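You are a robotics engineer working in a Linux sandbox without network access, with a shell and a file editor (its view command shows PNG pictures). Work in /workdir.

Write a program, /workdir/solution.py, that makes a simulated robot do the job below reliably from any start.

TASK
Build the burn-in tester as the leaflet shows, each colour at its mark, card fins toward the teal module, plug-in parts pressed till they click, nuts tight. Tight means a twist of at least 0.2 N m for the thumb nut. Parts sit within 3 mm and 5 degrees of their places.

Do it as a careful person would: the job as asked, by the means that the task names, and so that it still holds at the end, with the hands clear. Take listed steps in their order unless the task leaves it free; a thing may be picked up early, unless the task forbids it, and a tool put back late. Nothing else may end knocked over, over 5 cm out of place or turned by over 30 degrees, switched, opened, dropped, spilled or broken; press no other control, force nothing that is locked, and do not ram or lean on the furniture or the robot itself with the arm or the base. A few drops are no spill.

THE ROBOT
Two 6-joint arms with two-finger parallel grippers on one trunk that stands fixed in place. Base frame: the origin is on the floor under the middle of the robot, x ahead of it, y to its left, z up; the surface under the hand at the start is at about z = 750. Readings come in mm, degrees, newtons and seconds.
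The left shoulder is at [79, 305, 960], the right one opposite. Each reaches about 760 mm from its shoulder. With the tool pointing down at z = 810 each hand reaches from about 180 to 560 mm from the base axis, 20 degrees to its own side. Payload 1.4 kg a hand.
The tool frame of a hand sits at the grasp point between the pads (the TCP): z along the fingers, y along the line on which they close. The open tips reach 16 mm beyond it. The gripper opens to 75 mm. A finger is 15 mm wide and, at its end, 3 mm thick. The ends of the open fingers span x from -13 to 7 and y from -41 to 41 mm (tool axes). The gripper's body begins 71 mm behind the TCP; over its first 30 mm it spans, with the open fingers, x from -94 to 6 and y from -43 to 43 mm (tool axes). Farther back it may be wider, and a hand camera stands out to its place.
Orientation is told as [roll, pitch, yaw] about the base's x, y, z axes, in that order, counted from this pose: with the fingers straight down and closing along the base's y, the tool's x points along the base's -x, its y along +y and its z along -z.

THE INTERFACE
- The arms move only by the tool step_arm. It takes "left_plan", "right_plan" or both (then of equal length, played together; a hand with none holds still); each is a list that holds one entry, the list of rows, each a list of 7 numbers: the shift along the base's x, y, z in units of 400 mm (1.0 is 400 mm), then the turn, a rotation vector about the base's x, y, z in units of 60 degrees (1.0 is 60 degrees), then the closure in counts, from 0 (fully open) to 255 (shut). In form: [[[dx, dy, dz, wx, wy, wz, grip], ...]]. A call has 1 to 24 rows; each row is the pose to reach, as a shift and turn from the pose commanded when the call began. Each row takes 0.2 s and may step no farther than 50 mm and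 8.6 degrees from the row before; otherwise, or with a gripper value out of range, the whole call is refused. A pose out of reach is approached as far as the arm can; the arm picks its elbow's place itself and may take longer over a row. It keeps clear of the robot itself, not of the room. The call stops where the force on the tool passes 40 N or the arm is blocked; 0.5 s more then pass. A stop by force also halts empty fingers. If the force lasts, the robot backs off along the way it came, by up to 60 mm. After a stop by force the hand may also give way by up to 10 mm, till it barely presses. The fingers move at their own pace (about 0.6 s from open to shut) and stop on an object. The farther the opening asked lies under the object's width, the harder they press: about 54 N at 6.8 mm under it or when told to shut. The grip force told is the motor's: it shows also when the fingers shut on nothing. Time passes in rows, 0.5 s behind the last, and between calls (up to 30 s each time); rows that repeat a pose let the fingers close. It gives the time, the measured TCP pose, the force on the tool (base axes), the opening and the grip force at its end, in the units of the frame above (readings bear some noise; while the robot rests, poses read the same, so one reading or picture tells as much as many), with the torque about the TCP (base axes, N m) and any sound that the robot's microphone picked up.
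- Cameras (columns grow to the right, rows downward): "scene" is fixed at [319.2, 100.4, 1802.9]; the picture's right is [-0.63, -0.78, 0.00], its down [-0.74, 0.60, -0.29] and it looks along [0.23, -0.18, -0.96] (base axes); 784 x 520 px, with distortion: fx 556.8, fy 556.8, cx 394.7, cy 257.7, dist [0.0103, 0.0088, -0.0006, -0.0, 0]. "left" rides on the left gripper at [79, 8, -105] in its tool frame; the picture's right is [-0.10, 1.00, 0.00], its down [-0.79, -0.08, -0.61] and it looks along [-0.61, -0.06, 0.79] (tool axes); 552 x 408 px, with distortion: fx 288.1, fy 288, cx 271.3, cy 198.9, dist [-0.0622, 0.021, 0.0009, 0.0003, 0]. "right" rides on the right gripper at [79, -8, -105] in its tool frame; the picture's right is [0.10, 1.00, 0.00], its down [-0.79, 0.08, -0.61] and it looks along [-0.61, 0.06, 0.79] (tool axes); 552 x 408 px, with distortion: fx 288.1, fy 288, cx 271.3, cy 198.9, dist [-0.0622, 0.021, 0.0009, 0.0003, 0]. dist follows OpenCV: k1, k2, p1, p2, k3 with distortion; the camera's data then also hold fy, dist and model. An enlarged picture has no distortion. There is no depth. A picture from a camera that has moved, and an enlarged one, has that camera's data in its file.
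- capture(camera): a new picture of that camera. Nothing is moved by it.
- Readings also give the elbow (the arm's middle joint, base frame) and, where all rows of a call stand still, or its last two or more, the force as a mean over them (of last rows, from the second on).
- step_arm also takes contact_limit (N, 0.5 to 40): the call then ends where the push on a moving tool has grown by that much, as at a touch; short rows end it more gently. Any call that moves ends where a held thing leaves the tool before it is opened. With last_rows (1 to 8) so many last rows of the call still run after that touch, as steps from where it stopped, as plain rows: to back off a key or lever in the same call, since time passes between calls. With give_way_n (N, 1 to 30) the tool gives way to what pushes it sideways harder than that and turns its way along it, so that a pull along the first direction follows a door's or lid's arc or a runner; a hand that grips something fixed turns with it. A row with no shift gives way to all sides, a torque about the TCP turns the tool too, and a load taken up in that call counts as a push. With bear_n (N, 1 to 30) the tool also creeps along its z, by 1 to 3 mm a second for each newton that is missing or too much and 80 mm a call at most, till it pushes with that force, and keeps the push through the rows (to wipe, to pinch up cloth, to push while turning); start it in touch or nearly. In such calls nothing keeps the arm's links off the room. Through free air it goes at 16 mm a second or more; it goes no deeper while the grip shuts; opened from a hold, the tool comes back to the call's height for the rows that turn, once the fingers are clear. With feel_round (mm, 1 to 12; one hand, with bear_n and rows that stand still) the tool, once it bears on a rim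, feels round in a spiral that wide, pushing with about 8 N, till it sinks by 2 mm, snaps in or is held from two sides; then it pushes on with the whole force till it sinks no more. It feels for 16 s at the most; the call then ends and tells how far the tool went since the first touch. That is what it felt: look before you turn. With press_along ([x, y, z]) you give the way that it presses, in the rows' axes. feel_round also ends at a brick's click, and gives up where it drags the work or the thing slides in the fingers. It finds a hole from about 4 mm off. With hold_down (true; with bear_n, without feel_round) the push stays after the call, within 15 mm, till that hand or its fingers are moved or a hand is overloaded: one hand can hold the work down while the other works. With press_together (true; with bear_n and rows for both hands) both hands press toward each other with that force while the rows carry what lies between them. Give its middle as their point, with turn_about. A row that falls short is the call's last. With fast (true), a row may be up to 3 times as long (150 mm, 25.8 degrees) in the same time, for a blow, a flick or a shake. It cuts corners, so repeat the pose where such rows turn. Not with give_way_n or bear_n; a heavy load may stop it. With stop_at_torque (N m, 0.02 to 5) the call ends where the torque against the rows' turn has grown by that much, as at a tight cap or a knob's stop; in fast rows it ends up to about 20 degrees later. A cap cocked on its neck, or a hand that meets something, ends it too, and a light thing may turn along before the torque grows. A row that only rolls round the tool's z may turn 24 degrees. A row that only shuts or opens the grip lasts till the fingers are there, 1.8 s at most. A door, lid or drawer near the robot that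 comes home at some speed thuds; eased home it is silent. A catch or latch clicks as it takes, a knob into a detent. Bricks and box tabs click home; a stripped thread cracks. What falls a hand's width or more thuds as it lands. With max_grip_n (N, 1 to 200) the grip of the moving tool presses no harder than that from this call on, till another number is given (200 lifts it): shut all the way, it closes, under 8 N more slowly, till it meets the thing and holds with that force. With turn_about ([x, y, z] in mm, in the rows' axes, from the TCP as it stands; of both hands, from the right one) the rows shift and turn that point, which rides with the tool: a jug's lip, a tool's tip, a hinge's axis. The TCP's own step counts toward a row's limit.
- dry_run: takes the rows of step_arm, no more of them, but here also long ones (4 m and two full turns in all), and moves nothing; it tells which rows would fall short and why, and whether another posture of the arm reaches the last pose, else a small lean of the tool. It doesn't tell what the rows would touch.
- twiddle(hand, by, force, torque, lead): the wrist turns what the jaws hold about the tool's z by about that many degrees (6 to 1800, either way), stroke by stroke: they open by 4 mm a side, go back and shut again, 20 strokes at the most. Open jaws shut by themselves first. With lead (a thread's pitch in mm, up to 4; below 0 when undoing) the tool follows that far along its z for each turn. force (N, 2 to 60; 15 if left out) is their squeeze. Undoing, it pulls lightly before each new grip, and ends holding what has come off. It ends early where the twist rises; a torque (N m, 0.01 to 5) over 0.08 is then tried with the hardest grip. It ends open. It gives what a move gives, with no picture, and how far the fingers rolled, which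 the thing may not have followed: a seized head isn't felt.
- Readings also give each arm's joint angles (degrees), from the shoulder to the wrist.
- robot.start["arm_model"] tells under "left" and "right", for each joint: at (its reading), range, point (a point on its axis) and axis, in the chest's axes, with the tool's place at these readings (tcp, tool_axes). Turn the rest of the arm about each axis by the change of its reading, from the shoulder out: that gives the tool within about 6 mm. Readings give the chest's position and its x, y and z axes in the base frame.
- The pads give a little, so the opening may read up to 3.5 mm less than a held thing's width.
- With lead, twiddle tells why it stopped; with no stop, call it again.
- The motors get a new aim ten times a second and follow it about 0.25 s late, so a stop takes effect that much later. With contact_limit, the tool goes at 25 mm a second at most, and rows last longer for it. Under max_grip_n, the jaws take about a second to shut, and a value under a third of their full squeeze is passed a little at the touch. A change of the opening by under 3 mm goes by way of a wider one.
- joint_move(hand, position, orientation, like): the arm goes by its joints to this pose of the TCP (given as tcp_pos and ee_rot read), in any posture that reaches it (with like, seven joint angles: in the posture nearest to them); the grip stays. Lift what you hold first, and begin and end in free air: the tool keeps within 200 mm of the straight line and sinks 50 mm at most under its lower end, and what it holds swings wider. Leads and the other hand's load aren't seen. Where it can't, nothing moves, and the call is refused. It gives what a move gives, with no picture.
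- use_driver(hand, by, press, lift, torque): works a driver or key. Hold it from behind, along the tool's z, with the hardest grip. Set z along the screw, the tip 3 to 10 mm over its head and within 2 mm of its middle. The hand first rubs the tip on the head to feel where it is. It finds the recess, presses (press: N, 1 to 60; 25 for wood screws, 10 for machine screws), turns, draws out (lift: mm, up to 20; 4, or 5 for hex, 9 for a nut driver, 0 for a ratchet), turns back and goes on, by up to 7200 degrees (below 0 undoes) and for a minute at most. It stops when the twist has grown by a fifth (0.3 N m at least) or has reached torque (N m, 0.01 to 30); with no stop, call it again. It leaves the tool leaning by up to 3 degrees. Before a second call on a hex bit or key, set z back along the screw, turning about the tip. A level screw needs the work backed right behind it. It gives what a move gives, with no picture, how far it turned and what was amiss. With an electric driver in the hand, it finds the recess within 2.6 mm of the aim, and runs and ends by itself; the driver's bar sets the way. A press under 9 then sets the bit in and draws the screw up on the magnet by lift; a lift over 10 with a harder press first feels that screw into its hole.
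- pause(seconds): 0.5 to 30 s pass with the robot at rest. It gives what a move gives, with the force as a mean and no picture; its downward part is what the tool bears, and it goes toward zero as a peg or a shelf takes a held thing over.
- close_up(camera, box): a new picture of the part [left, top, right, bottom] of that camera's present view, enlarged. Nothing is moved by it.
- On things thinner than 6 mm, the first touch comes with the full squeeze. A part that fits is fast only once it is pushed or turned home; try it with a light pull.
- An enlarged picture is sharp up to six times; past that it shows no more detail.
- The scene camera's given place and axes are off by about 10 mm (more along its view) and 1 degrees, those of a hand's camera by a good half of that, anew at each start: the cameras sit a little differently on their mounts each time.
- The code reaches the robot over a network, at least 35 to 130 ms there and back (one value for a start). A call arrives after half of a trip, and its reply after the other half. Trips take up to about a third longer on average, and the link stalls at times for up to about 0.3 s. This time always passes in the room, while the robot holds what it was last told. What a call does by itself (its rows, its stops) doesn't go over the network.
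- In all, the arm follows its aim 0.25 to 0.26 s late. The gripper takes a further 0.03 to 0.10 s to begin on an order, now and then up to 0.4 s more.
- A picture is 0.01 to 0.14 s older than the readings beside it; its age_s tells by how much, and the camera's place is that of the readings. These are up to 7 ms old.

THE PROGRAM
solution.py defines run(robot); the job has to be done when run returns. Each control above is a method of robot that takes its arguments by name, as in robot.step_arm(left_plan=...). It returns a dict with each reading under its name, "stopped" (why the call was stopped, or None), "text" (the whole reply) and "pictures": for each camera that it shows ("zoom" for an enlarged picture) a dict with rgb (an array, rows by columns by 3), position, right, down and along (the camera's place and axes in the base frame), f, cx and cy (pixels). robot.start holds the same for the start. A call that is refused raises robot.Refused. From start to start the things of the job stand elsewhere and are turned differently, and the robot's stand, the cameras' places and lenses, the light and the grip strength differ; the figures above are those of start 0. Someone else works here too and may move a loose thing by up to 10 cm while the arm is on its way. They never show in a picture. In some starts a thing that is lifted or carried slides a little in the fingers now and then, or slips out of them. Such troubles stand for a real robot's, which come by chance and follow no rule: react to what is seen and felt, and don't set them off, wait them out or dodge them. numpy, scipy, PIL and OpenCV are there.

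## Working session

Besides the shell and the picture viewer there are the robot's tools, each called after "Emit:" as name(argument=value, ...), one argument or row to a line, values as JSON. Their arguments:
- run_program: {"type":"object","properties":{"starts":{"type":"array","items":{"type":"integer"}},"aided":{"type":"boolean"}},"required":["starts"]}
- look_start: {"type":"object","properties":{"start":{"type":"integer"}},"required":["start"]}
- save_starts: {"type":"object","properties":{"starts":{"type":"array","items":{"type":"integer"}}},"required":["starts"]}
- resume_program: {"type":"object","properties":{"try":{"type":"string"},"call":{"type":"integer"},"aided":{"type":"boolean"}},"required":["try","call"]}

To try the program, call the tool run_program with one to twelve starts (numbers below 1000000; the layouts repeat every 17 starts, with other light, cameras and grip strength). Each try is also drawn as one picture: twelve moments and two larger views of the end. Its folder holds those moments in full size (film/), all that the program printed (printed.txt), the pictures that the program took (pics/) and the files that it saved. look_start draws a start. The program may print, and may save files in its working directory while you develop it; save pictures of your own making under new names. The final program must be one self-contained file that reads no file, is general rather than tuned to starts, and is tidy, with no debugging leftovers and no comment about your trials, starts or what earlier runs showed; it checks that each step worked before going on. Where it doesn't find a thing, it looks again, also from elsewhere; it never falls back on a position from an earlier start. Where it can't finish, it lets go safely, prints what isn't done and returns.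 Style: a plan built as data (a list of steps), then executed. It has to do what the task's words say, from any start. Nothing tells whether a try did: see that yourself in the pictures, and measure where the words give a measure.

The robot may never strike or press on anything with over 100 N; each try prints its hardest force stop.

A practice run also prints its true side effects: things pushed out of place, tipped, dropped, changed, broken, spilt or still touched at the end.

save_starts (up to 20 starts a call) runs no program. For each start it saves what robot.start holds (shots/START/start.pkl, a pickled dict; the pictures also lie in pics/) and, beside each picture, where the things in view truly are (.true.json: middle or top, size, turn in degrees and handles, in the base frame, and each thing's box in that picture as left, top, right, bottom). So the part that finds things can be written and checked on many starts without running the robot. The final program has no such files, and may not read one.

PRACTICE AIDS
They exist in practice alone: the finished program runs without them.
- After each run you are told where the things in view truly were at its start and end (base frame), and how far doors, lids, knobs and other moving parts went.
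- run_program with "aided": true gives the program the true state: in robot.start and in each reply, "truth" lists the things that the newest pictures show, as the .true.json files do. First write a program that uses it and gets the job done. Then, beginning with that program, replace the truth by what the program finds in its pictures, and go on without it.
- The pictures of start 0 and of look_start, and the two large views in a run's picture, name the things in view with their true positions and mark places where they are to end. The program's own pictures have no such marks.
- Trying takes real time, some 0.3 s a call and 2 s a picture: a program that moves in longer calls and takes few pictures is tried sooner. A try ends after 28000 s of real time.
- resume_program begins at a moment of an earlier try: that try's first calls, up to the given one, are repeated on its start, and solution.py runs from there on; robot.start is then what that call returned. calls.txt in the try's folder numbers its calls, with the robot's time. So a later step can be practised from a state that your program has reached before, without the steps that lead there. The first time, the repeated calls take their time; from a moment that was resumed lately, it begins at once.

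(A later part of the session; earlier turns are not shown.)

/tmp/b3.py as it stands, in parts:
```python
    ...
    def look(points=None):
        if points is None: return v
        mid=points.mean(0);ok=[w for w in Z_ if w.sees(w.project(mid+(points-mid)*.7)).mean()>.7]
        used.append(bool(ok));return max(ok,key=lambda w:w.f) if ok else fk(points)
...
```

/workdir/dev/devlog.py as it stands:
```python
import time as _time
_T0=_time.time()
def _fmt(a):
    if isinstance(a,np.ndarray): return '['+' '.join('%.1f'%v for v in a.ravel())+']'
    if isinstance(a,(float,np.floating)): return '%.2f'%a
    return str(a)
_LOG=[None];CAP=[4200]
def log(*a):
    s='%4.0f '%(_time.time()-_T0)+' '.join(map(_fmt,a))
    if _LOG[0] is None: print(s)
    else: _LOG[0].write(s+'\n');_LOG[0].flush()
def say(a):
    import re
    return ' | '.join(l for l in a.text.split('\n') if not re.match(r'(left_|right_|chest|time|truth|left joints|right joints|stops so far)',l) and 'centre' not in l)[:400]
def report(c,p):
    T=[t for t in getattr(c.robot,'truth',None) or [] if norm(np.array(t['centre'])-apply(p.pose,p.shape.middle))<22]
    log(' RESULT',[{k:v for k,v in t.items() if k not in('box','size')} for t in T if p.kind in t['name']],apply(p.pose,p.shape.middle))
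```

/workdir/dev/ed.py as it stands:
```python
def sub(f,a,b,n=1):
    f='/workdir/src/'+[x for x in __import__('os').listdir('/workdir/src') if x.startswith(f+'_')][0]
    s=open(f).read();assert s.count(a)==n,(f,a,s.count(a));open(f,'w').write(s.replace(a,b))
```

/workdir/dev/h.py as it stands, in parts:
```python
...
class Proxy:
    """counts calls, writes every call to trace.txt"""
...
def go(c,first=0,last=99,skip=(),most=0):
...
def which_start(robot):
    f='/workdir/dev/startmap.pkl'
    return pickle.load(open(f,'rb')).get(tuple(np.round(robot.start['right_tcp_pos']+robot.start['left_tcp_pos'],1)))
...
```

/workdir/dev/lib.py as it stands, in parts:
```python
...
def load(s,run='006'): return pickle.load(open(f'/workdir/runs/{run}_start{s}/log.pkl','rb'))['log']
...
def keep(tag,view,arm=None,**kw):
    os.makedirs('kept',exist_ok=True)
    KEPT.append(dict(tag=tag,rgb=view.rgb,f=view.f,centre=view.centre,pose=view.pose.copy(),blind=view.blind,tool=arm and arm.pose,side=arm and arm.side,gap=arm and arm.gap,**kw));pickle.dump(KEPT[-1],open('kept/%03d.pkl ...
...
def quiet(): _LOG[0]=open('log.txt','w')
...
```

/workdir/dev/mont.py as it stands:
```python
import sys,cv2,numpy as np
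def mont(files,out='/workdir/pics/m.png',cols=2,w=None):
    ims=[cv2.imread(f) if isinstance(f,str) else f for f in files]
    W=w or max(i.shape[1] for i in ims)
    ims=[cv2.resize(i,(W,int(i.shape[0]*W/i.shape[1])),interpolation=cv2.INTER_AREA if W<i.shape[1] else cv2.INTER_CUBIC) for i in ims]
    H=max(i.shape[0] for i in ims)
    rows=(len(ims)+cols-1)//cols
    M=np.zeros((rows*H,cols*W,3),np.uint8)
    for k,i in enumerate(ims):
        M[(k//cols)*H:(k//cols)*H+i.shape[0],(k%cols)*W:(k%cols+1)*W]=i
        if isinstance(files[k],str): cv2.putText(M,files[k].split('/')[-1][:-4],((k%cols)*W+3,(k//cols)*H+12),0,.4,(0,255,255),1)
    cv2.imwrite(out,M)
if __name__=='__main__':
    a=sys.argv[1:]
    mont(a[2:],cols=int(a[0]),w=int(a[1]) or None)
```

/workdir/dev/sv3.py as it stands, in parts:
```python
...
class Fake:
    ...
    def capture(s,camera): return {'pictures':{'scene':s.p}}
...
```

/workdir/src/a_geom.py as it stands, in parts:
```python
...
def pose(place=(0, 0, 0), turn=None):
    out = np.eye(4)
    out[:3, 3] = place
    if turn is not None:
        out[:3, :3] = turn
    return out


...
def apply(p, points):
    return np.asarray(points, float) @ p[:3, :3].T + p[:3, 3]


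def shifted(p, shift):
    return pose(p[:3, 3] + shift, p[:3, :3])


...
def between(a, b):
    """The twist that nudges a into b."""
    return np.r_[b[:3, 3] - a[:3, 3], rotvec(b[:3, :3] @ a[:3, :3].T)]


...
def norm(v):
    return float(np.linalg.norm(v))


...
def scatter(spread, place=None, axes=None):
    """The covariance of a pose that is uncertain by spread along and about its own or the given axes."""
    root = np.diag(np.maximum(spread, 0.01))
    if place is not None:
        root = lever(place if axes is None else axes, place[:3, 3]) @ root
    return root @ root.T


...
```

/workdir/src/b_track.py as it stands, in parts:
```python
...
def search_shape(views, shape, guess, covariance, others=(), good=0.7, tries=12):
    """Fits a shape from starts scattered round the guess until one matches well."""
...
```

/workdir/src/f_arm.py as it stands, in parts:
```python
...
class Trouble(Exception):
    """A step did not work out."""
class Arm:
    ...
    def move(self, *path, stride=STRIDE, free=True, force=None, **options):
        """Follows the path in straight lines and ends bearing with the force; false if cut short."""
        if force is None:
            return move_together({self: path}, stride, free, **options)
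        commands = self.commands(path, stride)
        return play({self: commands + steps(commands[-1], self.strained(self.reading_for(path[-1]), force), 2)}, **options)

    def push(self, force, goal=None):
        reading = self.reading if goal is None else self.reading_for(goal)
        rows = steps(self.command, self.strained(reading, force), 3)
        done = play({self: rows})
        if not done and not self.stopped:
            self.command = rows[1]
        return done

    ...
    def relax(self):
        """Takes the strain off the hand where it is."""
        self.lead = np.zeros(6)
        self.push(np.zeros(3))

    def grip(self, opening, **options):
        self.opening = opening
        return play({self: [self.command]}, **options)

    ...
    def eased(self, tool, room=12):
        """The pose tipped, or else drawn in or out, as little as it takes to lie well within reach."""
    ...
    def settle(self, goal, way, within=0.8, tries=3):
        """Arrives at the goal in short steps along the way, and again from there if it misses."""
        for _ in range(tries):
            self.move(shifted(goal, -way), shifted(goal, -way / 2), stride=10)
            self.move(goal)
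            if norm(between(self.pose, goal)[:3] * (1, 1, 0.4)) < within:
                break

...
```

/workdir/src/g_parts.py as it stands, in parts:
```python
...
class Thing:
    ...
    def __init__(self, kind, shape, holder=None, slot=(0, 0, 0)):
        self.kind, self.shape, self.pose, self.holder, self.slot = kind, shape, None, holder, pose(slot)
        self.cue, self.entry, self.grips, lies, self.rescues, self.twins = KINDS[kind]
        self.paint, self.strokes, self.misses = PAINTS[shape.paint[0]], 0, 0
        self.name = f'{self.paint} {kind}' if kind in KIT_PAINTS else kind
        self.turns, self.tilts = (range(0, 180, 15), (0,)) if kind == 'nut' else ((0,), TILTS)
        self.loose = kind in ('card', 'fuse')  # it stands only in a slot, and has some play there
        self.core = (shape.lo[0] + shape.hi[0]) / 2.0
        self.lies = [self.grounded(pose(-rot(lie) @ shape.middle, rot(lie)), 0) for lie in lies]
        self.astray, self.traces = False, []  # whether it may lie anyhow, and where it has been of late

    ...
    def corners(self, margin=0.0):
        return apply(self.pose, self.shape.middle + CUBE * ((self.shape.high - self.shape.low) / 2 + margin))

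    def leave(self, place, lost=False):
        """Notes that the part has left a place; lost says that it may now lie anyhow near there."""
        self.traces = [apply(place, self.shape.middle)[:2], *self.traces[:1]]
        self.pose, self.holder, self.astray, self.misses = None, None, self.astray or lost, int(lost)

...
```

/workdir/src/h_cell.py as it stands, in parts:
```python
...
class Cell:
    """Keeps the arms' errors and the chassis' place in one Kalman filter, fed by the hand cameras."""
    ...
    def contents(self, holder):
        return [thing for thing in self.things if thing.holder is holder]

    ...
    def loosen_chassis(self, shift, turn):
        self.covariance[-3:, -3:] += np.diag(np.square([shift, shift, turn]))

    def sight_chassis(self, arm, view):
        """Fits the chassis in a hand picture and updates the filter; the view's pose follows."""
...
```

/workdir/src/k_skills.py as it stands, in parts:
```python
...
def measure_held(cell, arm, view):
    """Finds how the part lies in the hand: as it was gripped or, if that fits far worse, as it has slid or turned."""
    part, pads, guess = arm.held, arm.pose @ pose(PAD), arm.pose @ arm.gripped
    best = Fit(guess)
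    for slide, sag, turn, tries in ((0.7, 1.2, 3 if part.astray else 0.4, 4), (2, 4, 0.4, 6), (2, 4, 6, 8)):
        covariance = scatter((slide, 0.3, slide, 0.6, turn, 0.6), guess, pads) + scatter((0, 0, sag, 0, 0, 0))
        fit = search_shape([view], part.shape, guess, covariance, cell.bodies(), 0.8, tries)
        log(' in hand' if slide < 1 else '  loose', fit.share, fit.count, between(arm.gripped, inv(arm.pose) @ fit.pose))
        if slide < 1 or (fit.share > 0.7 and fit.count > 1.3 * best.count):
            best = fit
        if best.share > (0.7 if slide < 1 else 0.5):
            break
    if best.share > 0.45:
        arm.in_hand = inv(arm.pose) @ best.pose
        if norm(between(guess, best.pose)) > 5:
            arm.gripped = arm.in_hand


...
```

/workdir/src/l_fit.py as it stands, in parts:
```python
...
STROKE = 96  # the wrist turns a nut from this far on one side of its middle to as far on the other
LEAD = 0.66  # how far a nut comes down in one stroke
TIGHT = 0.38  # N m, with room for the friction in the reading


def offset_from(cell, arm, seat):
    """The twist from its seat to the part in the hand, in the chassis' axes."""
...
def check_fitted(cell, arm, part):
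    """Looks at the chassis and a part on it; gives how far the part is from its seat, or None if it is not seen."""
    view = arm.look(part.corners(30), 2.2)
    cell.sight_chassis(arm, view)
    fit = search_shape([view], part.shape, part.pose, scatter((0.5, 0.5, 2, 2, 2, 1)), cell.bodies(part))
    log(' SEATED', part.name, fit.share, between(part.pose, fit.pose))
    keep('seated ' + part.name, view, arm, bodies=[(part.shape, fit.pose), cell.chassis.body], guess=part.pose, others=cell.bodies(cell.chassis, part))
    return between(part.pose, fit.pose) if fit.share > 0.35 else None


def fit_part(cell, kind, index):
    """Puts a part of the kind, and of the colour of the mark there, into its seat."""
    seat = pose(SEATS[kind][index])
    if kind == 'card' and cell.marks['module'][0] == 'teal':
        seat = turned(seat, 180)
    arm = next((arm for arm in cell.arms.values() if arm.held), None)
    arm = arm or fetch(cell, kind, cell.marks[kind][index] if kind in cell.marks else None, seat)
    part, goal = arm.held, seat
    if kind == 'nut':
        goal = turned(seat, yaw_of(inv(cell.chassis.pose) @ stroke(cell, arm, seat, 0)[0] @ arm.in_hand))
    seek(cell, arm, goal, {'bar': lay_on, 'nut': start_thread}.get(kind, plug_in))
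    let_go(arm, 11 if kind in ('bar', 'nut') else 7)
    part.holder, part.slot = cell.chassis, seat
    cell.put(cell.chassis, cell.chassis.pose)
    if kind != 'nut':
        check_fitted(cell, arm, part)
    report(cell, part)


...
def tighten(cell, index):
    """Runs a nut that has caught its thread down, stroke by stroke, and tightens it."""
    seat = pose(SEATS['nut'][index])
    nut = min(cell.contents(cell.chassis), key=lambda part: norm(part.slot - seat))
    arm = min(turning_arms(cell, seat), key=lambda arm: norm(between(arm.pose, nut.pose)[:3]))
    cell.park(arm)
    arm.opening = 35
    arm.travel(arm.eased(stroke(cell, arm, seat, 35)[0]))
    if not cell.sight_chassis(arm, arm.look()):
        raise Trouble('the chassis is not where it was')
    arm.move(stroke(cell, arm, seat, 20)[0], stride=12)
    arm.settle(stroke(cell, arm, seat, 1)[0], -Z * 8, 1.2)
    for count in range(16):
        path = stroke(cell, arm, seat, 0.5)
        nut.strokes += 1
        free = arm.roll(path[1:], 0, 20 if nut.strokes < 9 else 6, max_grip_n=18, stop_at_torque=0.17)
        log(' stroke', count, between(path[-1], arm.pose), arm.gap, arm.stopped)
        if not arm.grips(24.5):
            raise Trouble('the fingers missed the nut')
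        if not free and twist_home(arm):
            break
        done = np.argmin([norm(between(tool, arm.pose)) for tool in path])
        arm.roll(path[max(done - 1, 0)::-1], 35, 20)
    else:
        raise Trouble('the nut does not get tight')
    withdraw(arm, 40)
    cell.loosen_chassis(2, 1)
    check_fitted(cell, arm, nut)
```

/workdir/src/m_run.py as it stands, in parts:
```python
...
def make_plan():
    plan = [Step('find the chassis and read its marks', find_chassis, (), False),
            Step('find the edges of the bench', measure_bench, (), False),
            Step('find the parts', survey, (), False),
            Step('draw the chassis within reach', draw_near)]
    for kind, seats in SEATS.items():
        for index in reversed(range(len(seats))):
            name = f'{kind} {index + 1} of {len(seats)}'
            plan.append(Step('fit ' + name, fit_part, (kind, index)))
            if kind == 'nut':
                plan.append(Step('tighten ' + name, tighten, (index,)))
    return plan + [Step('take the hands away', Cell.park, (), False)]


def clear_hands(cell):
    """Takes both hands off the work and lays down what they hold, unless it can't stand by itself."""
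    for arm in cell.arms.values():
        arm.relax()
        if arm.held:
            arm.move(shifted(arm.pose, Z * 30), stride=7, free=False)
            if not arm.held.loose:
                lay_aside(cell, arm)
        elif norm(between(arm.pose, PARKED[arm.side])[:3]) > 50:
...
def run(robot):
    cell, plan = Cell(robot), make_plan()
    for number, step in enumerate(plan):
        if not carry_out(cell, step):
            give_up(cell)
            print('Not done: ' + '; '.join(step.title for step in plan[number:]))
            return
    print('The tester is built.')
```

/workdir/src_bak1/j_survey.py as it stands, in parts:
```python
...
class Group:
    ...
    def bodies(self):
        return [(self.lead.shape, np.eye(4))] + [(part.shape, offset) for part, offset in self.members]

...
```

```bash
cd /workdir; cp -r src src_bak8; cat > /tmp/ed1.py <<'E'
from ed import sub
sub('k','''        if slide < 1 or (fit.share > 0.7 and fit.count > 1.3 * best.count):
            best = fit
        if best.share > (0.7 if slide < 1 else 0.5):
            break''','''        if slide < 1 or (fit.share > 0.7 and fit.count > 1.3 * best.count + 8):
            best = fit
        if best.share > 0.8:
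            break''')
sub('l','''    """Looks at the chassis and a part on it; gives how far the part is from its seat, or None if it is not seen."""
    view = arm.look(part.corners(30), 2.2)
    cell.sight_chassis(arm, view)
    fit = search_shape([view], part.shape, part.pose, scatter((0.5, 0.5, 2, 2, 2, 1)), cell.bodies(part))
    log(' SEATED', part.name, fit.share, between(part.pose, fit.pose))
    keep('seated ' + part.name, view, arm, bodies=[(part.shape, fit.pose), cell.chassis.body], guess=part.pose, others=cell.bodies(cell.chassis, part))
    return between(part.pose, fit.pose) if fit.share > 0.35 else None
''','''    """Looks at the chassis and a part on it; gives by how many degrees the part leans, or None if it is not there."""
    for doubt in (1, 3):
        view = arm.look(part.corners(30 * doubt), 2.2)
        cell.sight_chassis(arm, view)
        fit = search_shape([view], part.shape, part.pose, doubt ** 2 * scatter(SEATED), cell.bodies(part))
        log(' SEATED', part.name, fit.share, between(part.pose, fit.pose))
        report(cell, part)
        keep('seated ' + part.name, view, arm, bodies=[(part.shape, fit.pose), cell.chassis.body], guess=part.pose, others=cell.bodies(cell.chassis, part))
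        if fit.share > 0.35:
            return norm(between(part.pose, fit.pose)[3:5])
    return None


def press_level(arm, part, presses):
    """Presses on the middle of a plugged-in part's top with the shut fingertips, which sets it straight."""
    axes = (part.pose @ inv(arm.in_hand))[:3, :3]
    lowest = np.array([1 - np.clip(50 * axes[2, 0], -5, 5), 0, TIP])
    top = pose(apply(part.pose, Z * part.shape.high[2]), axes) @ pose(-lowest)
    arm.grip(0)
    arm.move(shifted(top, Z * 25), stride=12)
    arm.settle(shifted(top, Z * 7), -Z * 6, 1.0)
    arm.move(top, stride=2.5, free=False)
    start = arm.pose
    for force in presses:
        arm.push(-Z * force, start)
        log(' level', between(top, arm.pose), arm.force, say(arm))
    arm.relax()
    arm.move(shifted(arm.pose, Z * 8), stride=4, free=False)
    arm.move(arm.eased(top @ pose(-Z * 40), 10), stride=14)
''')
sub('l','''    if kind != 'nut':
        check_fitted(cell, arm, part)
    report(cell, part)
''','''    if kind == 'nut':
        return
    lean = check_fitted(cell, arm, part)
    for presses in (PRESSES[:2], PRESSES):
        if kind != 'bar' and lean and lean > ASKEW:
            press_level(arm, part, presses)
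            cell.loosen_chassis(1.0, 0.3)
            lean = check_fitted(cell, arm, part)
    if lean is None:
        part.leave(part.pose, lost=True)
        raise Trouble(f'the {part.name} is not in its seat')
    part.lean = lean
''')
sub('l','''    cell.loosen_chassis(2, 1)
    check_fitted(cell, arm, nut)''','''    cell.loosen_chassis(2, 1)
    if check_fitted(cell, arm, nut) is None:
        raise Trouble('the nut is not seen on its stud')''')
sub('l','''TIGHT = 0.38  # N m, with room for the friction in the reading
''','''TIGHT = 0.38  # N m, with room for the friction in the reading
SEATED = (0.3, 0.3, 0.5, 4, 4, 1)  # how far off a part may be that has clicked
ASKEW = 3.0  # a part that leans by more is pressed straight
''')
sub('l','''LEAD = 0.66  # how far a nut comes down in one stroke
''','')
sub('g','''self.paint, self.strokes, self.misses = PAINTS[shape.paint[0]], 0, 0''','''self.paint, self.strokes, self.misses, self.lean = PAINTS[shape.paint[0]], 0, 0, 0.0''')
sub('m','''    print('The tester is built.')''','''    askew = [part.name for part in cell.contents(cell.chassis) if part.lean > 5]
    print('Not done: set straight the ' + ', '.join(askew) if askew else 'The tester is built.')''')
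E
dev/py /tmp/ed1.py; grep -n "LEAD" src/*.py; cat src/j_survey.py
```

```text
# ---------------------------------------------------------------- finding things on the table

BENCH = np.array([(200, -600), (850, 440)])
LOOKS = {'pcb': 'pcb', 'black': 'dark', 'card': 'dark', 'teal': 'teal', 'grey': 'grey', 'steel': 'grey',
         'blue': 'blue', 'brass': 'brass', **dict.fromkeys(('purple', 'red', 'orange', 'yellow', 'green'), 'gaudy')}
MISTAKEN = {'navy': ('blue', 'dark', 'grey'), 'black': ('grey',), 'post': ('grey',), 'pcb': ('gaudy', 'teal'), 'teal': ('gaudy',),
            'yellow': ('brass',), 'orange': ('brass',), 'brass': ('gaudy',)}  # what else a paint may pass for
BORNE_OUT = 0.6  # how much its edges have to add to the least match of a thing's colours
FAIR, SURE = 1.9, 2.7  # how well a fallen part has to match to count as found, and to end the search at once


def colour_maps(view):
    """For each way that a thing can look, how much each pixel of the view looks that way."""
    hue, saturation, value = np.moveaxis(cv2.cvtColor(view.smooth / 255, cv2.COLOR_RGB2HSV), 2, 0)

    def ramp(values, zero, one):
        return np.clip((values - zero) / (one - zero), 0, 1)

    def near(wanted, width):
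        return ramp(np.abs(wrap(hue - wanted)), 1.5 * width, width)

    wooden = (near(42, 18) > 0.5) & (saturation > 0.1) & (value > 0.35)
    tint, light = (np.median(channel[wooden]) if wooden.any() else 1.0 for channel in (saturation, value))
    vivid, bright, glare = ramp(saturation, 0.28, 0.45) * ramp(value, 0.1, 0.2), value / light, ramp(value, 0.9, 0.97)
    maps = {'pcb': near(140, 22) * vivid, 'teal': near(180, 13) * vivid, 'blue': near(225, 14) * ramp(saturation, 0.4, 0.55),
            'gaudy': ramp(saturation - near(42, 18) * (tint - 0.1), 0.2, 0.35) * ramp(bright, 0.35, 0.55) * (1 - near(205, 30)),
            'dark': ramp(bright, 0.6, 0.45) * ramp(saturation * bright, 0.22, 0.14),
            'grey': np.maximum(near(215, 50), ramp(saturation, 0.12, 0.06) * (1 - glare))
            * ramp(saturation, 0.38, 0.28) * ramp(bright, 0.35, 0.5),
            'brass': near(42, 12) * ramp(saturation, tint + 0.1, tint + 0.2) * ramp(bright, 1.0, 0.85)}
    maps['wood'] = near(42, 18) * ramp(saturation + 0.05 * glare, 0.04, 0.1) * ramp(bright, 0.45, 0.65) * (1 - maps['brass'])
    return {name: m.astype(np.float32) for name, m in maps.items()}


def paint_over(view, bodies, corner, size):
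    """Which paint (1 + its index) covers each pixel of a window of the view."""
    canvas, solids = np.zeros(size[::-1], np.uint8), []
    ring = np.array([(np.cos(a), np.sin(a), z) for a in np.arange(12) * np.pi / 6 for z in (-1, 1)])
    for shape, place in bodies:
        for lo, hi, axis, paint in zip(shape.lo, shape.hi, shape.axis, shape.paint):
            points = apply(place, (lo + hi) / 2 + (ring if axis == 2 else CUBE) * (hi - lo) / 2)
            solids.append((points[:, 2].max(), paint, points))
    for _, paint, points in sorted(solids, key=lambda solid: solid[0]):
        outline = cv2.convexHull(np.rint(8 * (view.project(points) - corner)).astype(np.int32))
        cv2.fillConvexPoly(canvas, outline, int(paint) + 1, shift=3)
    return canvas


def match_colours(view, maps, bodies, place, slack):
    """Slides the bodies (given in the frame of place) by up to slack mm to where the colours suit them best."""
    placed = [(shape, place @ offset) for shape, offset in bodies]
    pixels = view.project(np.concatenate([apply(p, shape.corners) for shape, p in placed]))
    scale = view.f / norm(place[:3, 3] - view.pose[:3, 3])
    rim, slack = int(6 * scale) + 1, int(slack * scale) + 1
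    corner = pixels.min(0).astype(int) - rim
    size = np.minimum(pixels.max(0).astype(int) + rim + 1 - corner, 2 * view.size)
    canvas = paint_over(view, placed, corner, size)
    halo = cv2.dilate(canvas, np.ones((2 * rim - 1,) * 2, np.uint8)) > 0
    halo &= canvas == 0
    weights = {'wood': 0.4 * halo / max(halo.sum(), 1)}
    for index in np.unique(canvas[canvas > 0]):
        look = LOOKS.get(PAINTS[index - 1])
        if look:
            weights[look] = weights.get(look, 0) + (canvas == index)
    total = sum(np.sqrt(w.sum()) for look, w in weights.items() if look != 'wood') + 1e-6
    score = 0
    for look, weight in weights.items():
        if look != 'wood':
            weight = np.sqrt(weight.sum()) / total * (weight / weight.sum() - 0.5 * halo / max(halo.sum(), 1))
        window = cv2.warpAffine(maps[look], np.c_[np.eye(2), slack - corner], tuple(map(int, size + 2 * slack)))
        score = score + cv2.matchTemplate(window, weight.astype(np.float32), cv2.TM_CCORR)
    _, best, _, spot = cv2.minMaxLoc(score)
    middle = apply(placed[0][1], placed[0][0].middle)
    return best / 1.4, shifted(place, view.on_plane(view.project(middle) + spot - slack, middle[2])[0] - middle)


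def seeds(view, maps, thing, count):
    """Places where a patch like the thing stands out most."""
    looks, width, height = thing.cue[:3]
    scale = view.f / norm(view.pose[:3, 3] - (550, -100, TABLE))
    blur, found = max(0.8, width * scale / 3), []
    image = sum(maps[look] for look in looks or [LOOKS.get(thing.paint, 'grey')])
    image = cv2.GaussianBlur(image, (0, 0), blur) - 0.8 * cv2.blur(image, (int(9 * blur),) * 2)
    for _ in range(count):
        _, peak, _, spot = cv2.minMaxLoc(image)
        if peak > 0.04:
            cv2.circle(image, spot, int(max(width, 25) * scale), 0, -1)
            found.append(view.on_plane(np.array(spot, float), TABLE + height)[0, :2])
    return found


def bench_maps(view):
    """The colour maps of a whole view, without what lies beyond the bench and bulky things that reach into it."""
    maps = colour_maps(view)
    area = np.zeros_like(view.blind)
    corners = view.project([(x, y, TABLE) for x in BENCH[:, 0] for y in BENCH[:, 1]])
    cv2.fillConvexPoly(area, cv2.convexHull(np.clip(corners, -9999, 9999).astype(np.int32)), 1)
    radius = 65 * view.f / norm(view.pose[:3, 3] - (550, -100, TABLE))
    foreign = cv2.blur(maps['wood'] + maps['pcb'], (int(radius / 2),) * 2) < 0.5
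    cores = cv2.connectedComponents((cv2.distanceTransform(foreign.astype(np.uint8), cv2.DIST_L2, 5) > radius).astype(np.uint8))[1]
    outlying = np.isin(cores, cores[(area == 0) & (cores > 0)])
    bulky = cv2.distanceTransform(1 - outlying.astype(np.uint8), cv2.DIST_L2, 5) < radius + 2
    return {look: image * (area & ~bulky & (view.blind == 0)) for look, image in maps.items()}


def erase(view, maps, bodies):
    """Takes things that are accounted for out of the maps."""
    covered = cv2.dilate(paint_over(view, bodies, (0, 0), view.size), np.ones((3, 3), np.uint8)) > 0
    for look, image in maps.items():
        image[covered] = 0.7 * (look == 'wood')


def best_matches(view, maps, bodies, places, slack, count=1):
    """Score and pose of the few best matches that are turned clearly otherwise than each other."""
    found = []
    for score, place in sorted((match_colours(view, maps, bodies, place, slack) for place in places), key=itemgetter(0), reverse=True):
        if len(found) < count and all(norm(rotvec(place @ inv(other))) > 30 for _, other in found):
            found.append((score, place))
    return found


def locate(cell, thing, look, view, maps, spread=(2, 2, 1.5, 0.3, 0.3, 3)):
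    """The pose of a thing, with what stands in it, at the likeliest spot that a close-up bears out; and that close-up."""
    bodies = [(thing.shape, np.eye(4))] + [(part.shape, part.slot) for part in cell.contents(thing)]
    shape, cue, before = joined(bodies), thing.cue, 0.0 if thing.pose is None else yaw_of(thing.pose)
    yaws = np.arange(-84, 90, 12) * (thing.kind != 'nut')
    spots = seeds(view, maps, thing, 9) + thing.traces
    options = [best_matches(view, maps, bodies, [flat(*spot, yaw) for yaw in set(yaws)], cue.slack)[0] for spot in spots]
    if thing.pose is not None:
        score, place = match_colours(view, maps, bodies, thing.pose, 8)
        options.append((score + 0.08, place))
    best = 0.0, None
    for rough, spot in sorted(options, key=itemgetter(0), reverse=True)[:3]:
        if rough < 0.3 or best[0] > rough + 0.55:
            break
        close = look(apply(spot, shape.middle + CUBE * ((shape.high - shape.low) / 2 + 25)))
        turns = set(yaws / 3) if max(shape.high) > 65 else set(yaws) | set(yaws + 6 * yaws.any())
        for score, place in best_matches(close, colour_maps(close), bodies, [turned(spot, yaw) for yaw in turns], 12, 3):
            if score < cue.least or score < best[0] - 0.9:
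                break
            fit = search_shape([close], shape, place, scatter(spread), good=0.6, tries=5)
            for slip in cue.slips if fit.merit < 0.8 else ():
                other = search_shape([close], shape, place @ pose(Y * slip), scatter(spread), good=0.6, tries=3)
                fit = other if other.merit > max(0.7, fit.merit + 0.15) else fit
            log('  locate', thing.name, rough, score, fit.share, fit.count, fit.merit, between(flat(0, 0), fit.pose))
            keep('locate ' + thing.name, close, bodies=[(shape, fit.pose)])
            place = turned(fit.pose, 180 * round((before - yaw_of(fit.pose)) / 180))
            best = max(best, (score + fit.merit, (place, close)), key=itemgetter(0))
    return best[1] if best[0] > cue.least + BORNE_OUT else (None, None)


def misfit(paint, colour):
    """How far a colour's hue is from the paint's; a colour that is not a number has no say."""
    return np.nan_to_num(norm(np.divide(COLOURS[paint], sum(COLOURS[paint])) - colour / (colour.sum() + 1)))


def best_order(paints, colours):
    """The order of the paints that suits the colours best."""
    return min(permutations(paints), key=lambda order: sum(map(misfit, order, colours)))


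def wrong_paint(view, part, place):
    """True if the top of the part at this place shows the colour of another of its kind."""
    top = part.core + np.mgrid[-0.35:0.36:0.35, -0.35:0.36:0.35, 0.5:1].reshape(3, -1).T * (part.shape.hi[0] - part.shape.lo[0])
    colour = typical(view.colours(apply(place, top), [(part.shape, place)]))
    return any(misfit(paint, colour) < misfit(part.paint, colour) - 0.04 for paint in KIT_PAINTS.get(part.kind, ()))


def typical(colours):
    """The median of those colours that are numbers."""
    return np.ma.median(np.ma.masked_invalid(colours), axis=0).filled(np.nan)


def sort_contents(cell, holder, view):
    """Tells by their colours which part stands in which of a holder's slots; false if the view shows too few of them."""
    parts = cell.contents(holder)
    if len({part.paint for part in parts}) < 2:
        return True
    slots = [part.slot for part in parts]
    colours = view.colours(np.array([apply(part.pose, Z * part.shape.high[2]) for part in parts]), [])
    for slot, paint in zip(slots, best_order([part.paint for part in parts], colours)):
        part = next(part for part in parts if part.paint == paint)
        parts.remove(part)
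        part.slot = slot
    cell.put(holder, holder.pose)
    return np.isnan(colours[:, 0]).sum() < 2


def search(cell, look, things, known):
    """Looks for the things with one camera; gives those that it did not find."""
    view, missing = look(), []
    maps = bench_maps(view)
    keep('whole', view)
    erase(view, maps, [t.body for lead in known for t in (lead, *cell.contents(lead))])
    for thing in things:
        place, close = locate(cell, thing, look, view, maps)
        if place is None:
            missing.append(thing)
            continue
        level = flat(*place[:2, 3], yaw_of(place) * (thing.kind != 'nut'))
        if thing is not cell.chassis:
            cell.put(thing, level)
            if not sort_contents(cell, thing, close):
                missing.append(thing)
        elif norm(between(thing.pose, level) * (1, 1, 0, 0, 0, 2)) > 7:
            cell.put(thing, level)
            cell.loosen_chassis(5, 1.5)
        erase(view, maps, [t.body for t in (thing, *cell.contents(thing))])
    return missing


def lookouts(cell):
    """Gives one way of looking over the bench after another, and takes a hand to where it looks from."""
    cell.park()
    if cell.scene_serves:
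        yield cell.overview
    for x, y, yaw, tilt in ((340, 260, 0, 15), (470, 260, 15, 15), (260, 300, 0, 0), (300, 200, 50, 5)):
        for arm, side in ((cell.arms['right'], -1), (cell.arms['left'], 1)):
            cell.park(arm)
            arm.travel(arm.eased(pose((x, side * y, TABLE + 270), aim(-side * yaw, tilt))))
            yield arm.look


def unexplained(view, maps, bodies):
    """The colour maps, damped wherever the bodies account for a look."""
    canvas = paint_over(view, bodies, (0, 0), view.size)
    rim = np.ones((3 + 2 * int(view.f / norm(view.pose[:3, 3] - (450, 0, TABLE))),) * 2, np.uint8)
    for look, image in maps.items():
        own = np.isin(canvas, [1 + k for k, paint in enumerate(PAINTS) if look in (LOOKS.get(paint), *MISTAKEN.get(paint, ()))])
        image[cv2.dilate(own.astype(np.uint8), rim) > 0] *= 0.35
    return maps


def likely_spots(cell, part, look):
    """Where a fallen part seems to lie in one camera's view, the likeliest spot first."""
    view, known, bodies = look(), cell.bodies(part), [(part.shape, np.eye(4))]
    maps, reach = unexplained(view, bench_maps(view), known), norm(part.shape.high - part.shape.low) / 2
    keep('whole for ' + part.name, view, others=known)

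    def matched(view, maps, spot, step, slack):
        places = [flat(*spot, yaw, TABLE + 5) @ lie for lie in part.lies for yaw in range(0, 360, step)]
        score, place = best_matches(view, maps, bodies, places, slack)[0]
        middle = apply(place, part.shape.middle)
        return score - min(0.25, min(norm(middle[:2] - trace) for trace in part.traces) / 1000), middle

    options = [matched(view, maps, spot, 20, reach) for spot in seeds(view, maps, part, 8) + part.traces]
    found = []
    for _, spot in sorted(options, key=itemgetter(0), reverse=True):
        if len(found) < 4 and all(norm(spot - other) > reach for _, other in found):
            close = look(spot + CUBE * (reach + 60, reach + 60, 0))
            found.append(matched(close, unexplained(close, colour_maps(close), known), spot[:2], 12, 15))
    log(' spots', part.name, *[x for option in found for x in option])
    return [spot for score, spot in sorted(found, key=itemgetter(0), reverse=True) if score > 0.1]


def crossing(views, points):
    """The point nearest to the lines from each view's camera through its point, and how far it is from them."""
    eyes = [view.pose[:3, 3] for view in views]
    across = [np.eye(3) - np.outer(point - eye, point - eye) / norm(point - eye) ** 2 for eye, point in zip(eyes, points)]
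    middle = np.linalg.solve(sum(across) + 1e-3 * np.eye(3), sum((a + 1e-3 * np.eye(3) / 2) @ point for a, point in zip(across, points)))
    return middle, sum(norm(a @ (middle - point)) for a, point in zip(across, points))


def match_anyhow(part, views, spot, known):
    """How well a part that lies anyhow near the spot matches two views, and its pose."""
    shape, reach = part.shape, norm(part.shape.high - part.shape.low) / 2
    maps = [unexplained(view, colour_maps(view), known) for view in views]

    def matched(turn, spot, slack):
        place = pose(spot, turn) @ pose(-shape.middle)
        scores, places = zip(*(match_colours(view, m, [(shape, np.eye(4))], place, slack) for view, m in zip(views, maps)))
        middle, miss = crossing(views, [apply(place, shape.middle) for place in places])
        return sum(scores) - miss / (4 * reach), turn, middle

    turns = [rot(Z * yaw) @ lie[:3, :3] for lie in part.lies for yaw in range(0, 360, 10)]
    turns += list(Rotation.random(400, random_state=0).as_matrix())
    spot = max((matched(turn, spot, 30) for turn in turns[::9]), key=itemgetter(0))[2]
    leaders, rng = [], np.random.default_rng(0)
    for option in sorted((matched(turn, spot, 5 + reach / 3) for turn in turns), key=itemgetter(0), reverse=True):
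        turn = part.handiest(pose(turn=option[1]))
        if all(norm(rotvec(turn @ inv(other))) > 25 for other, _ in leaders):
            leaders.append((turn, option))
        if len(leaders) == 6:
            break
    best = 0.0, None
    for _, option in leaders:
        for spread in np.geomspace(10, 2, 40):
            option = max(option, matched(rot(rng.normal(0, spread, 3)) @ option[1], option[2], 4), key=itemgetter(0))
        score, place = option[0], pose(option[2], option[1]) @ pose(-shape.middle)
        covariance = scatter((2, 2, 2, 4, 4, 4), place, place @ pose(shape.middle))
        fits = [search_shape([view], shape, place, covariance, known, tries=4) for view in views]
        twist = between(fits[0].pose, fits[1].pose)
        middle = crossing(views, [apply(fit.pose, shape.middle) for fit in fits])[0]
        place = pose(middle, rot(twist[3:] / 2) @ fits[0].pose[:3, :3]) @ pose(-shape.middle)
        unsupported = abs(clearance(apply(place, shape.points), known))
        merit = score + fits[0].share + fits[1].share - norm(twist[3:]) / 50 - min(0.5, max(0.0, unsupported - 2) / 10)
        log('  anyhow', part.name, merit, score, fits[0].share, fits[1].share, twist, between(flat(0, 0), place))
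        if clearance(apply(place, [part.core]), known) > 0:
            best = max(best, (merit, place), key=itemgetter(0))
    return best


def examine(cell, part, spot):
    """Looks at a spot from two sides with the nearer hand; gives how well a fallen part matches there, and its pose."""
    arm, views = min(cell.arms.values(), key=lambda arm: norm(spot[:2] - arm.chain.base)), []
    dx, dy = spot[:2] - arm.chain.base
    cell.park(arm)
    arm.opening = OPEN
    for side in (-45, 45):
        turn = aim(np.degrees(np.arctan2(dy, dx)) + side, np.clip((np.hypot(dx, dy) - 420) / 6, 0, 45))
        arm.travel(arm.raised(pose(spot, turn) @ pose(-Z * 140)))
        views.append(arm.look(spot + CUBE * (20 + norm(part.shape.high - part.shape.low)) * (1, 1, 0.3), 6))
        keep('examine ' + part.name, views[-1], arm, spot=spot, others=cell.bodies(part), truth=getattr(cell.robot, 'truth', None))
    return match_anyhow(part, views, spot, cell.bodies(part))


def sight_anyhow(cell, part, look):
    """How well a part that may lie anyhow matches at the likeliest spots of one camera's view, and its pose."""
    best = 0.0, None
    for spot in likely_spots(cell, part, look)[:3]:
        if best[0] < SURE:
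            best = max(best, examine(cell, part, spot), key=itemgetter(0))
    return best[0], best[1] if best[1] is None else part.settled(part.handiest(best[1]))


def rested(shape, place, bodies):
    """The pose in which a flat thing comes to rest on the bodies and the table when it is let down at this place."""
    level, (x, y, _) = flat(*place[:2, 3], yaw_of(place)), shape.high - 1
    underside = np.mgrid[-x:x:9j, -y:y:60j, 0:1].reshape(3, -1).T
    sky = apply(level, Z * 20000)
    rays = (apply(level, underside) - sky) / 20000
    depths = [other.cast(apply(inv(at), sky), rays @ at[:3, :3])[0] for other, at in bodies]
    heights = np.maximum(20000 - np.min(depths, axis=0), 0)
    across, along, height = linprog(Z, -(underside + Z), -heights, bounds=(None, None)).x
    return level @ pose(Z * height, rot(np.degrees(np.arctan((along, -across, 0)))))


def sight_flat(cell, part, look):
    """How well a part that is too long and flat to tumble matches in one camera's view, and its pose."""
    view, known, fits = look(), cell.bodies(part), []
    keep('whole for ' + part.name, view, others=known)
    seen, close = locate(cell, part, look, view, bench_maps(view), (3, 3, 10, 2, 2, 3))
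    if seen is None:
        return 0.0, None
    for height in (0, 6, 12, 30, 50, 70):
        place = pose(close.on_plane(close.project(apply(seen, part.core)), TABLE + height + part.core[2])[0], seen[:3, :3])
        for spread in (2, 1):
            place = rested(part.shape, place, known)
            fit = search_shape([close], part.shape, place, scatter((spread, spread, 0.5, 0.5, 1.5, spread), place), known, tries=2)
            place = fit.pose
        log('  rested', height, fit.merit, between(flat(0, 0), place))
        fits.append(fit)
    best = max(fits, key=lambda fit: fit.merit - 0.5 * (1 - fit.pose[2, 2]))
    return 3 * best.merit, best.pose


def recover(cell, part):
    """Finds a part that has fallen or been upset."""
    if part.pose is not None:
        part.leave(part.pose, lost=True)
    for look in lookouts(cell):
        merit, place = (sight_flat if part.kind == 'bar' else sight_anyhow)(cell, part, look)
        if merit > FAIR:
            part.pose, part.misses = place, 0
            log(' FOUND', part.name, merit, apply(part.pose, part.shape.middle), part.pose[2, :3])
            return cell.park()
    raise Trouble(f'the {part.name} is nowhere to be seen')


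def survey(cell):
    """Finds all that is not in a hand or a holder, from as many places as it takes."""
    free = [thing for thing in cell.things if thing.holder is not cell.chassis and all(thing is not arm.held for arm in cell.arms.values())]
    fallen = [part for part in free if part.misses > (not part.astray)]
    lying = [part for part in free if part.astray and part not in fallen]
    things = [thing for thing in free if thing.holder is None and thing not in fallen + lying]
    missing = things
    for look in lookouts(cell):
        missing = search(cell, look, missing, [thing for thing in things + lying if thing not in missing])
        if not any(thing.pose is None or thing.grips or cell.contents(thing) for thing in missing):
            break
    for thing in missing:
        if thing.pose is None:
            raise Trouble(f'the {thing.name} is nowhere to be seen')
    for part in fallen:
        recover(cell, part)


def measure_bench(cell):
    """Notes the bench's front edge, and takes its right edge for a wall."""
    arm = cell.arms['right']
    cell.park(arm)
    arm.travel(arm.eased(pose((260, -330, TABLE + 220), aim(0, -10))))
    view = arm.look()
    grid = np.moveaxis(np.mgrid[100:420:4, -760:-100:4, TABLE:TABLE + 1], 0, -1)[:, :, 0]
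    pixels = view.project(grid).astype(np.float32)
    shown = view.sees(pixels)
    wood = shown & (cv2.remap(colour_maps(view)['wood'], pixels[..., 0], pixels[..., 1], cv2.INTER_LINEAR) > 0.5)
    cell.front, right = grid[(*(np.argmax(wood.sum(axis) > 0.25 * shown.sum(axis) + 2) for axis in (1, 0)), slice(2))]
    keep('bench', view, arm)
    log('bench', cell.front, right)
    if wood.sum() < 0.2 * shown.sum():
        raise Trouble('the bench is not to be made out')
    cell.walls = [(Shape([box('grey', (0, 1000), (-300, 0), (0, 500))], 100), flat(0, right - 5))]
    arm.wall = right - 5


def spot_chassis(cell, look):
    """The chassis' pose by a camera whose place is only roughly known, or None."""
    view = look()
    keep('whole for chassis', view)
    spread = (6, 6, 12, 0.8, 0.8, 3) if look == cell.overview else (10, 10, 14, 2.5, 2.5, 3)
    return locate(cell, cell.chassis, look, view, bench_maps(view), spread)[0]


def find_chassis(cell):
    """Finds the chassis, and by it the errors of the arms and the cameras; reads its marks."""
    for look in lookouts(cell):
        seen = spot_chassis(cell, look)
        if seen is not None:
            break
    else:
        raise Trouble('the chassis is nowhere to be seen')
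    cell.scene_serves = look == cell.overview
    cell.put(cell.chassis, flat(*seen[:2, 3], yaw_of(seen)))
    cell.loosen_chassis(*((10, 1) if cell.scene_serves else (25, 3)))
    colours = {kind: [] for kind in MARKS}
    for arm, side in ((cell.arms['right'], -1), (cell.arms['left'], 1)):
        cell.park(arm)
        sightings = 0
        for x, y, z, yaw, tilt in ((-190, 110, 140, -35, 5), (-130, 20, 130, 10, 25), (-70, 130, 150, -60, 25)):
            arm.travel(arm.eased(cell.chassis.pose @ pose((x, side * y, z), aim(side * yaw, tilt)), 15))
            if not sightings and not arm.find_fingers():
                continue
            view = arm.look()
            if cell.sight_chassis(arm, view):
                sightings += 1
                for kind, points in MARKS.items():
                    colours[kind].append(view.colours(apply(cell.chassis.pose, points), [cell.chassis.body]))
        if sightings < 2:
            raise Trouble(f'the {arm.side} hand camera does not make out the chassis')
    for kind, samples in colours.items():
        cell.marks[kind] = best_order(KIT_PAINTS[kind], typical(samples))
    log('marks', cell.marks)
    cell.chassis.shape = chassis_shape(cell.marks)
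    if cell.scene_serves:
        cell.park()
        again = spot_chassis(cell, look)
        if again is None or norm(between(seen, again)[:2]) > 6:
            raise Trouble('the chassis has moved')
        cell.scene.pose = cell.chassis.pose @ inv(again) @ cell.scene.pose
    log('chassis', between(flat(0, 0), cell.chassis.pose), between(cell.given_scene, cell.scene.pose))
```

```bash
cd /workdir
cat > solution.py <<'E'
import sys;sys.path.insert(0,'/workdir/dev')
from h import *
import lib
def run(robot):
    quiet();lib.CAP[0]=3600
    c=Cell(Proxy(robot));s=which_start(robot)
    inj={0:{('relay',1):Y*8,('fuse',1):X*8,('module',2):X*6},1:{('relay',2):-Y*8,('fuse',3):-X*8},2:{('relay',1):X*6,('fuse',5):X*9,('module',1):Y*4},3:{}}[s%4]
    old=lib.seek;n={}
    def seek(cell,arm,seat,enter):
        k=arm.held.kind;n[k]=n.get(k,0)+1
        if (k,n[k]) in inj: log('INJECT',k,inj[k,n[k]]);seat=seat@pose(turn=rot(inj[k,n[k]]))
        return old(cell,arm,seat,enter)
    lib.seek=seek
    go(c)
    c.robot.capture(camera='scene')
    for t in c.robot.truth: log('END',{k:v for k,v in t.items() if k not in('box','size')})
    print([(p.name,round(p.lean,1)) for p in c.contents(c.chassis) if p.lean>3])
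E
dev/py -c "
import pickle;m=pickle.load(open('/workdir/dev/startmap.pkl','rb'));print(sorted(m.values())[:5],len(m))
from h import *"; df -h /workdir | tail -1
```

```text
[0, 1, 2, 3, 4] 117
/dev/vda        252G   50G   32G  62% /
```

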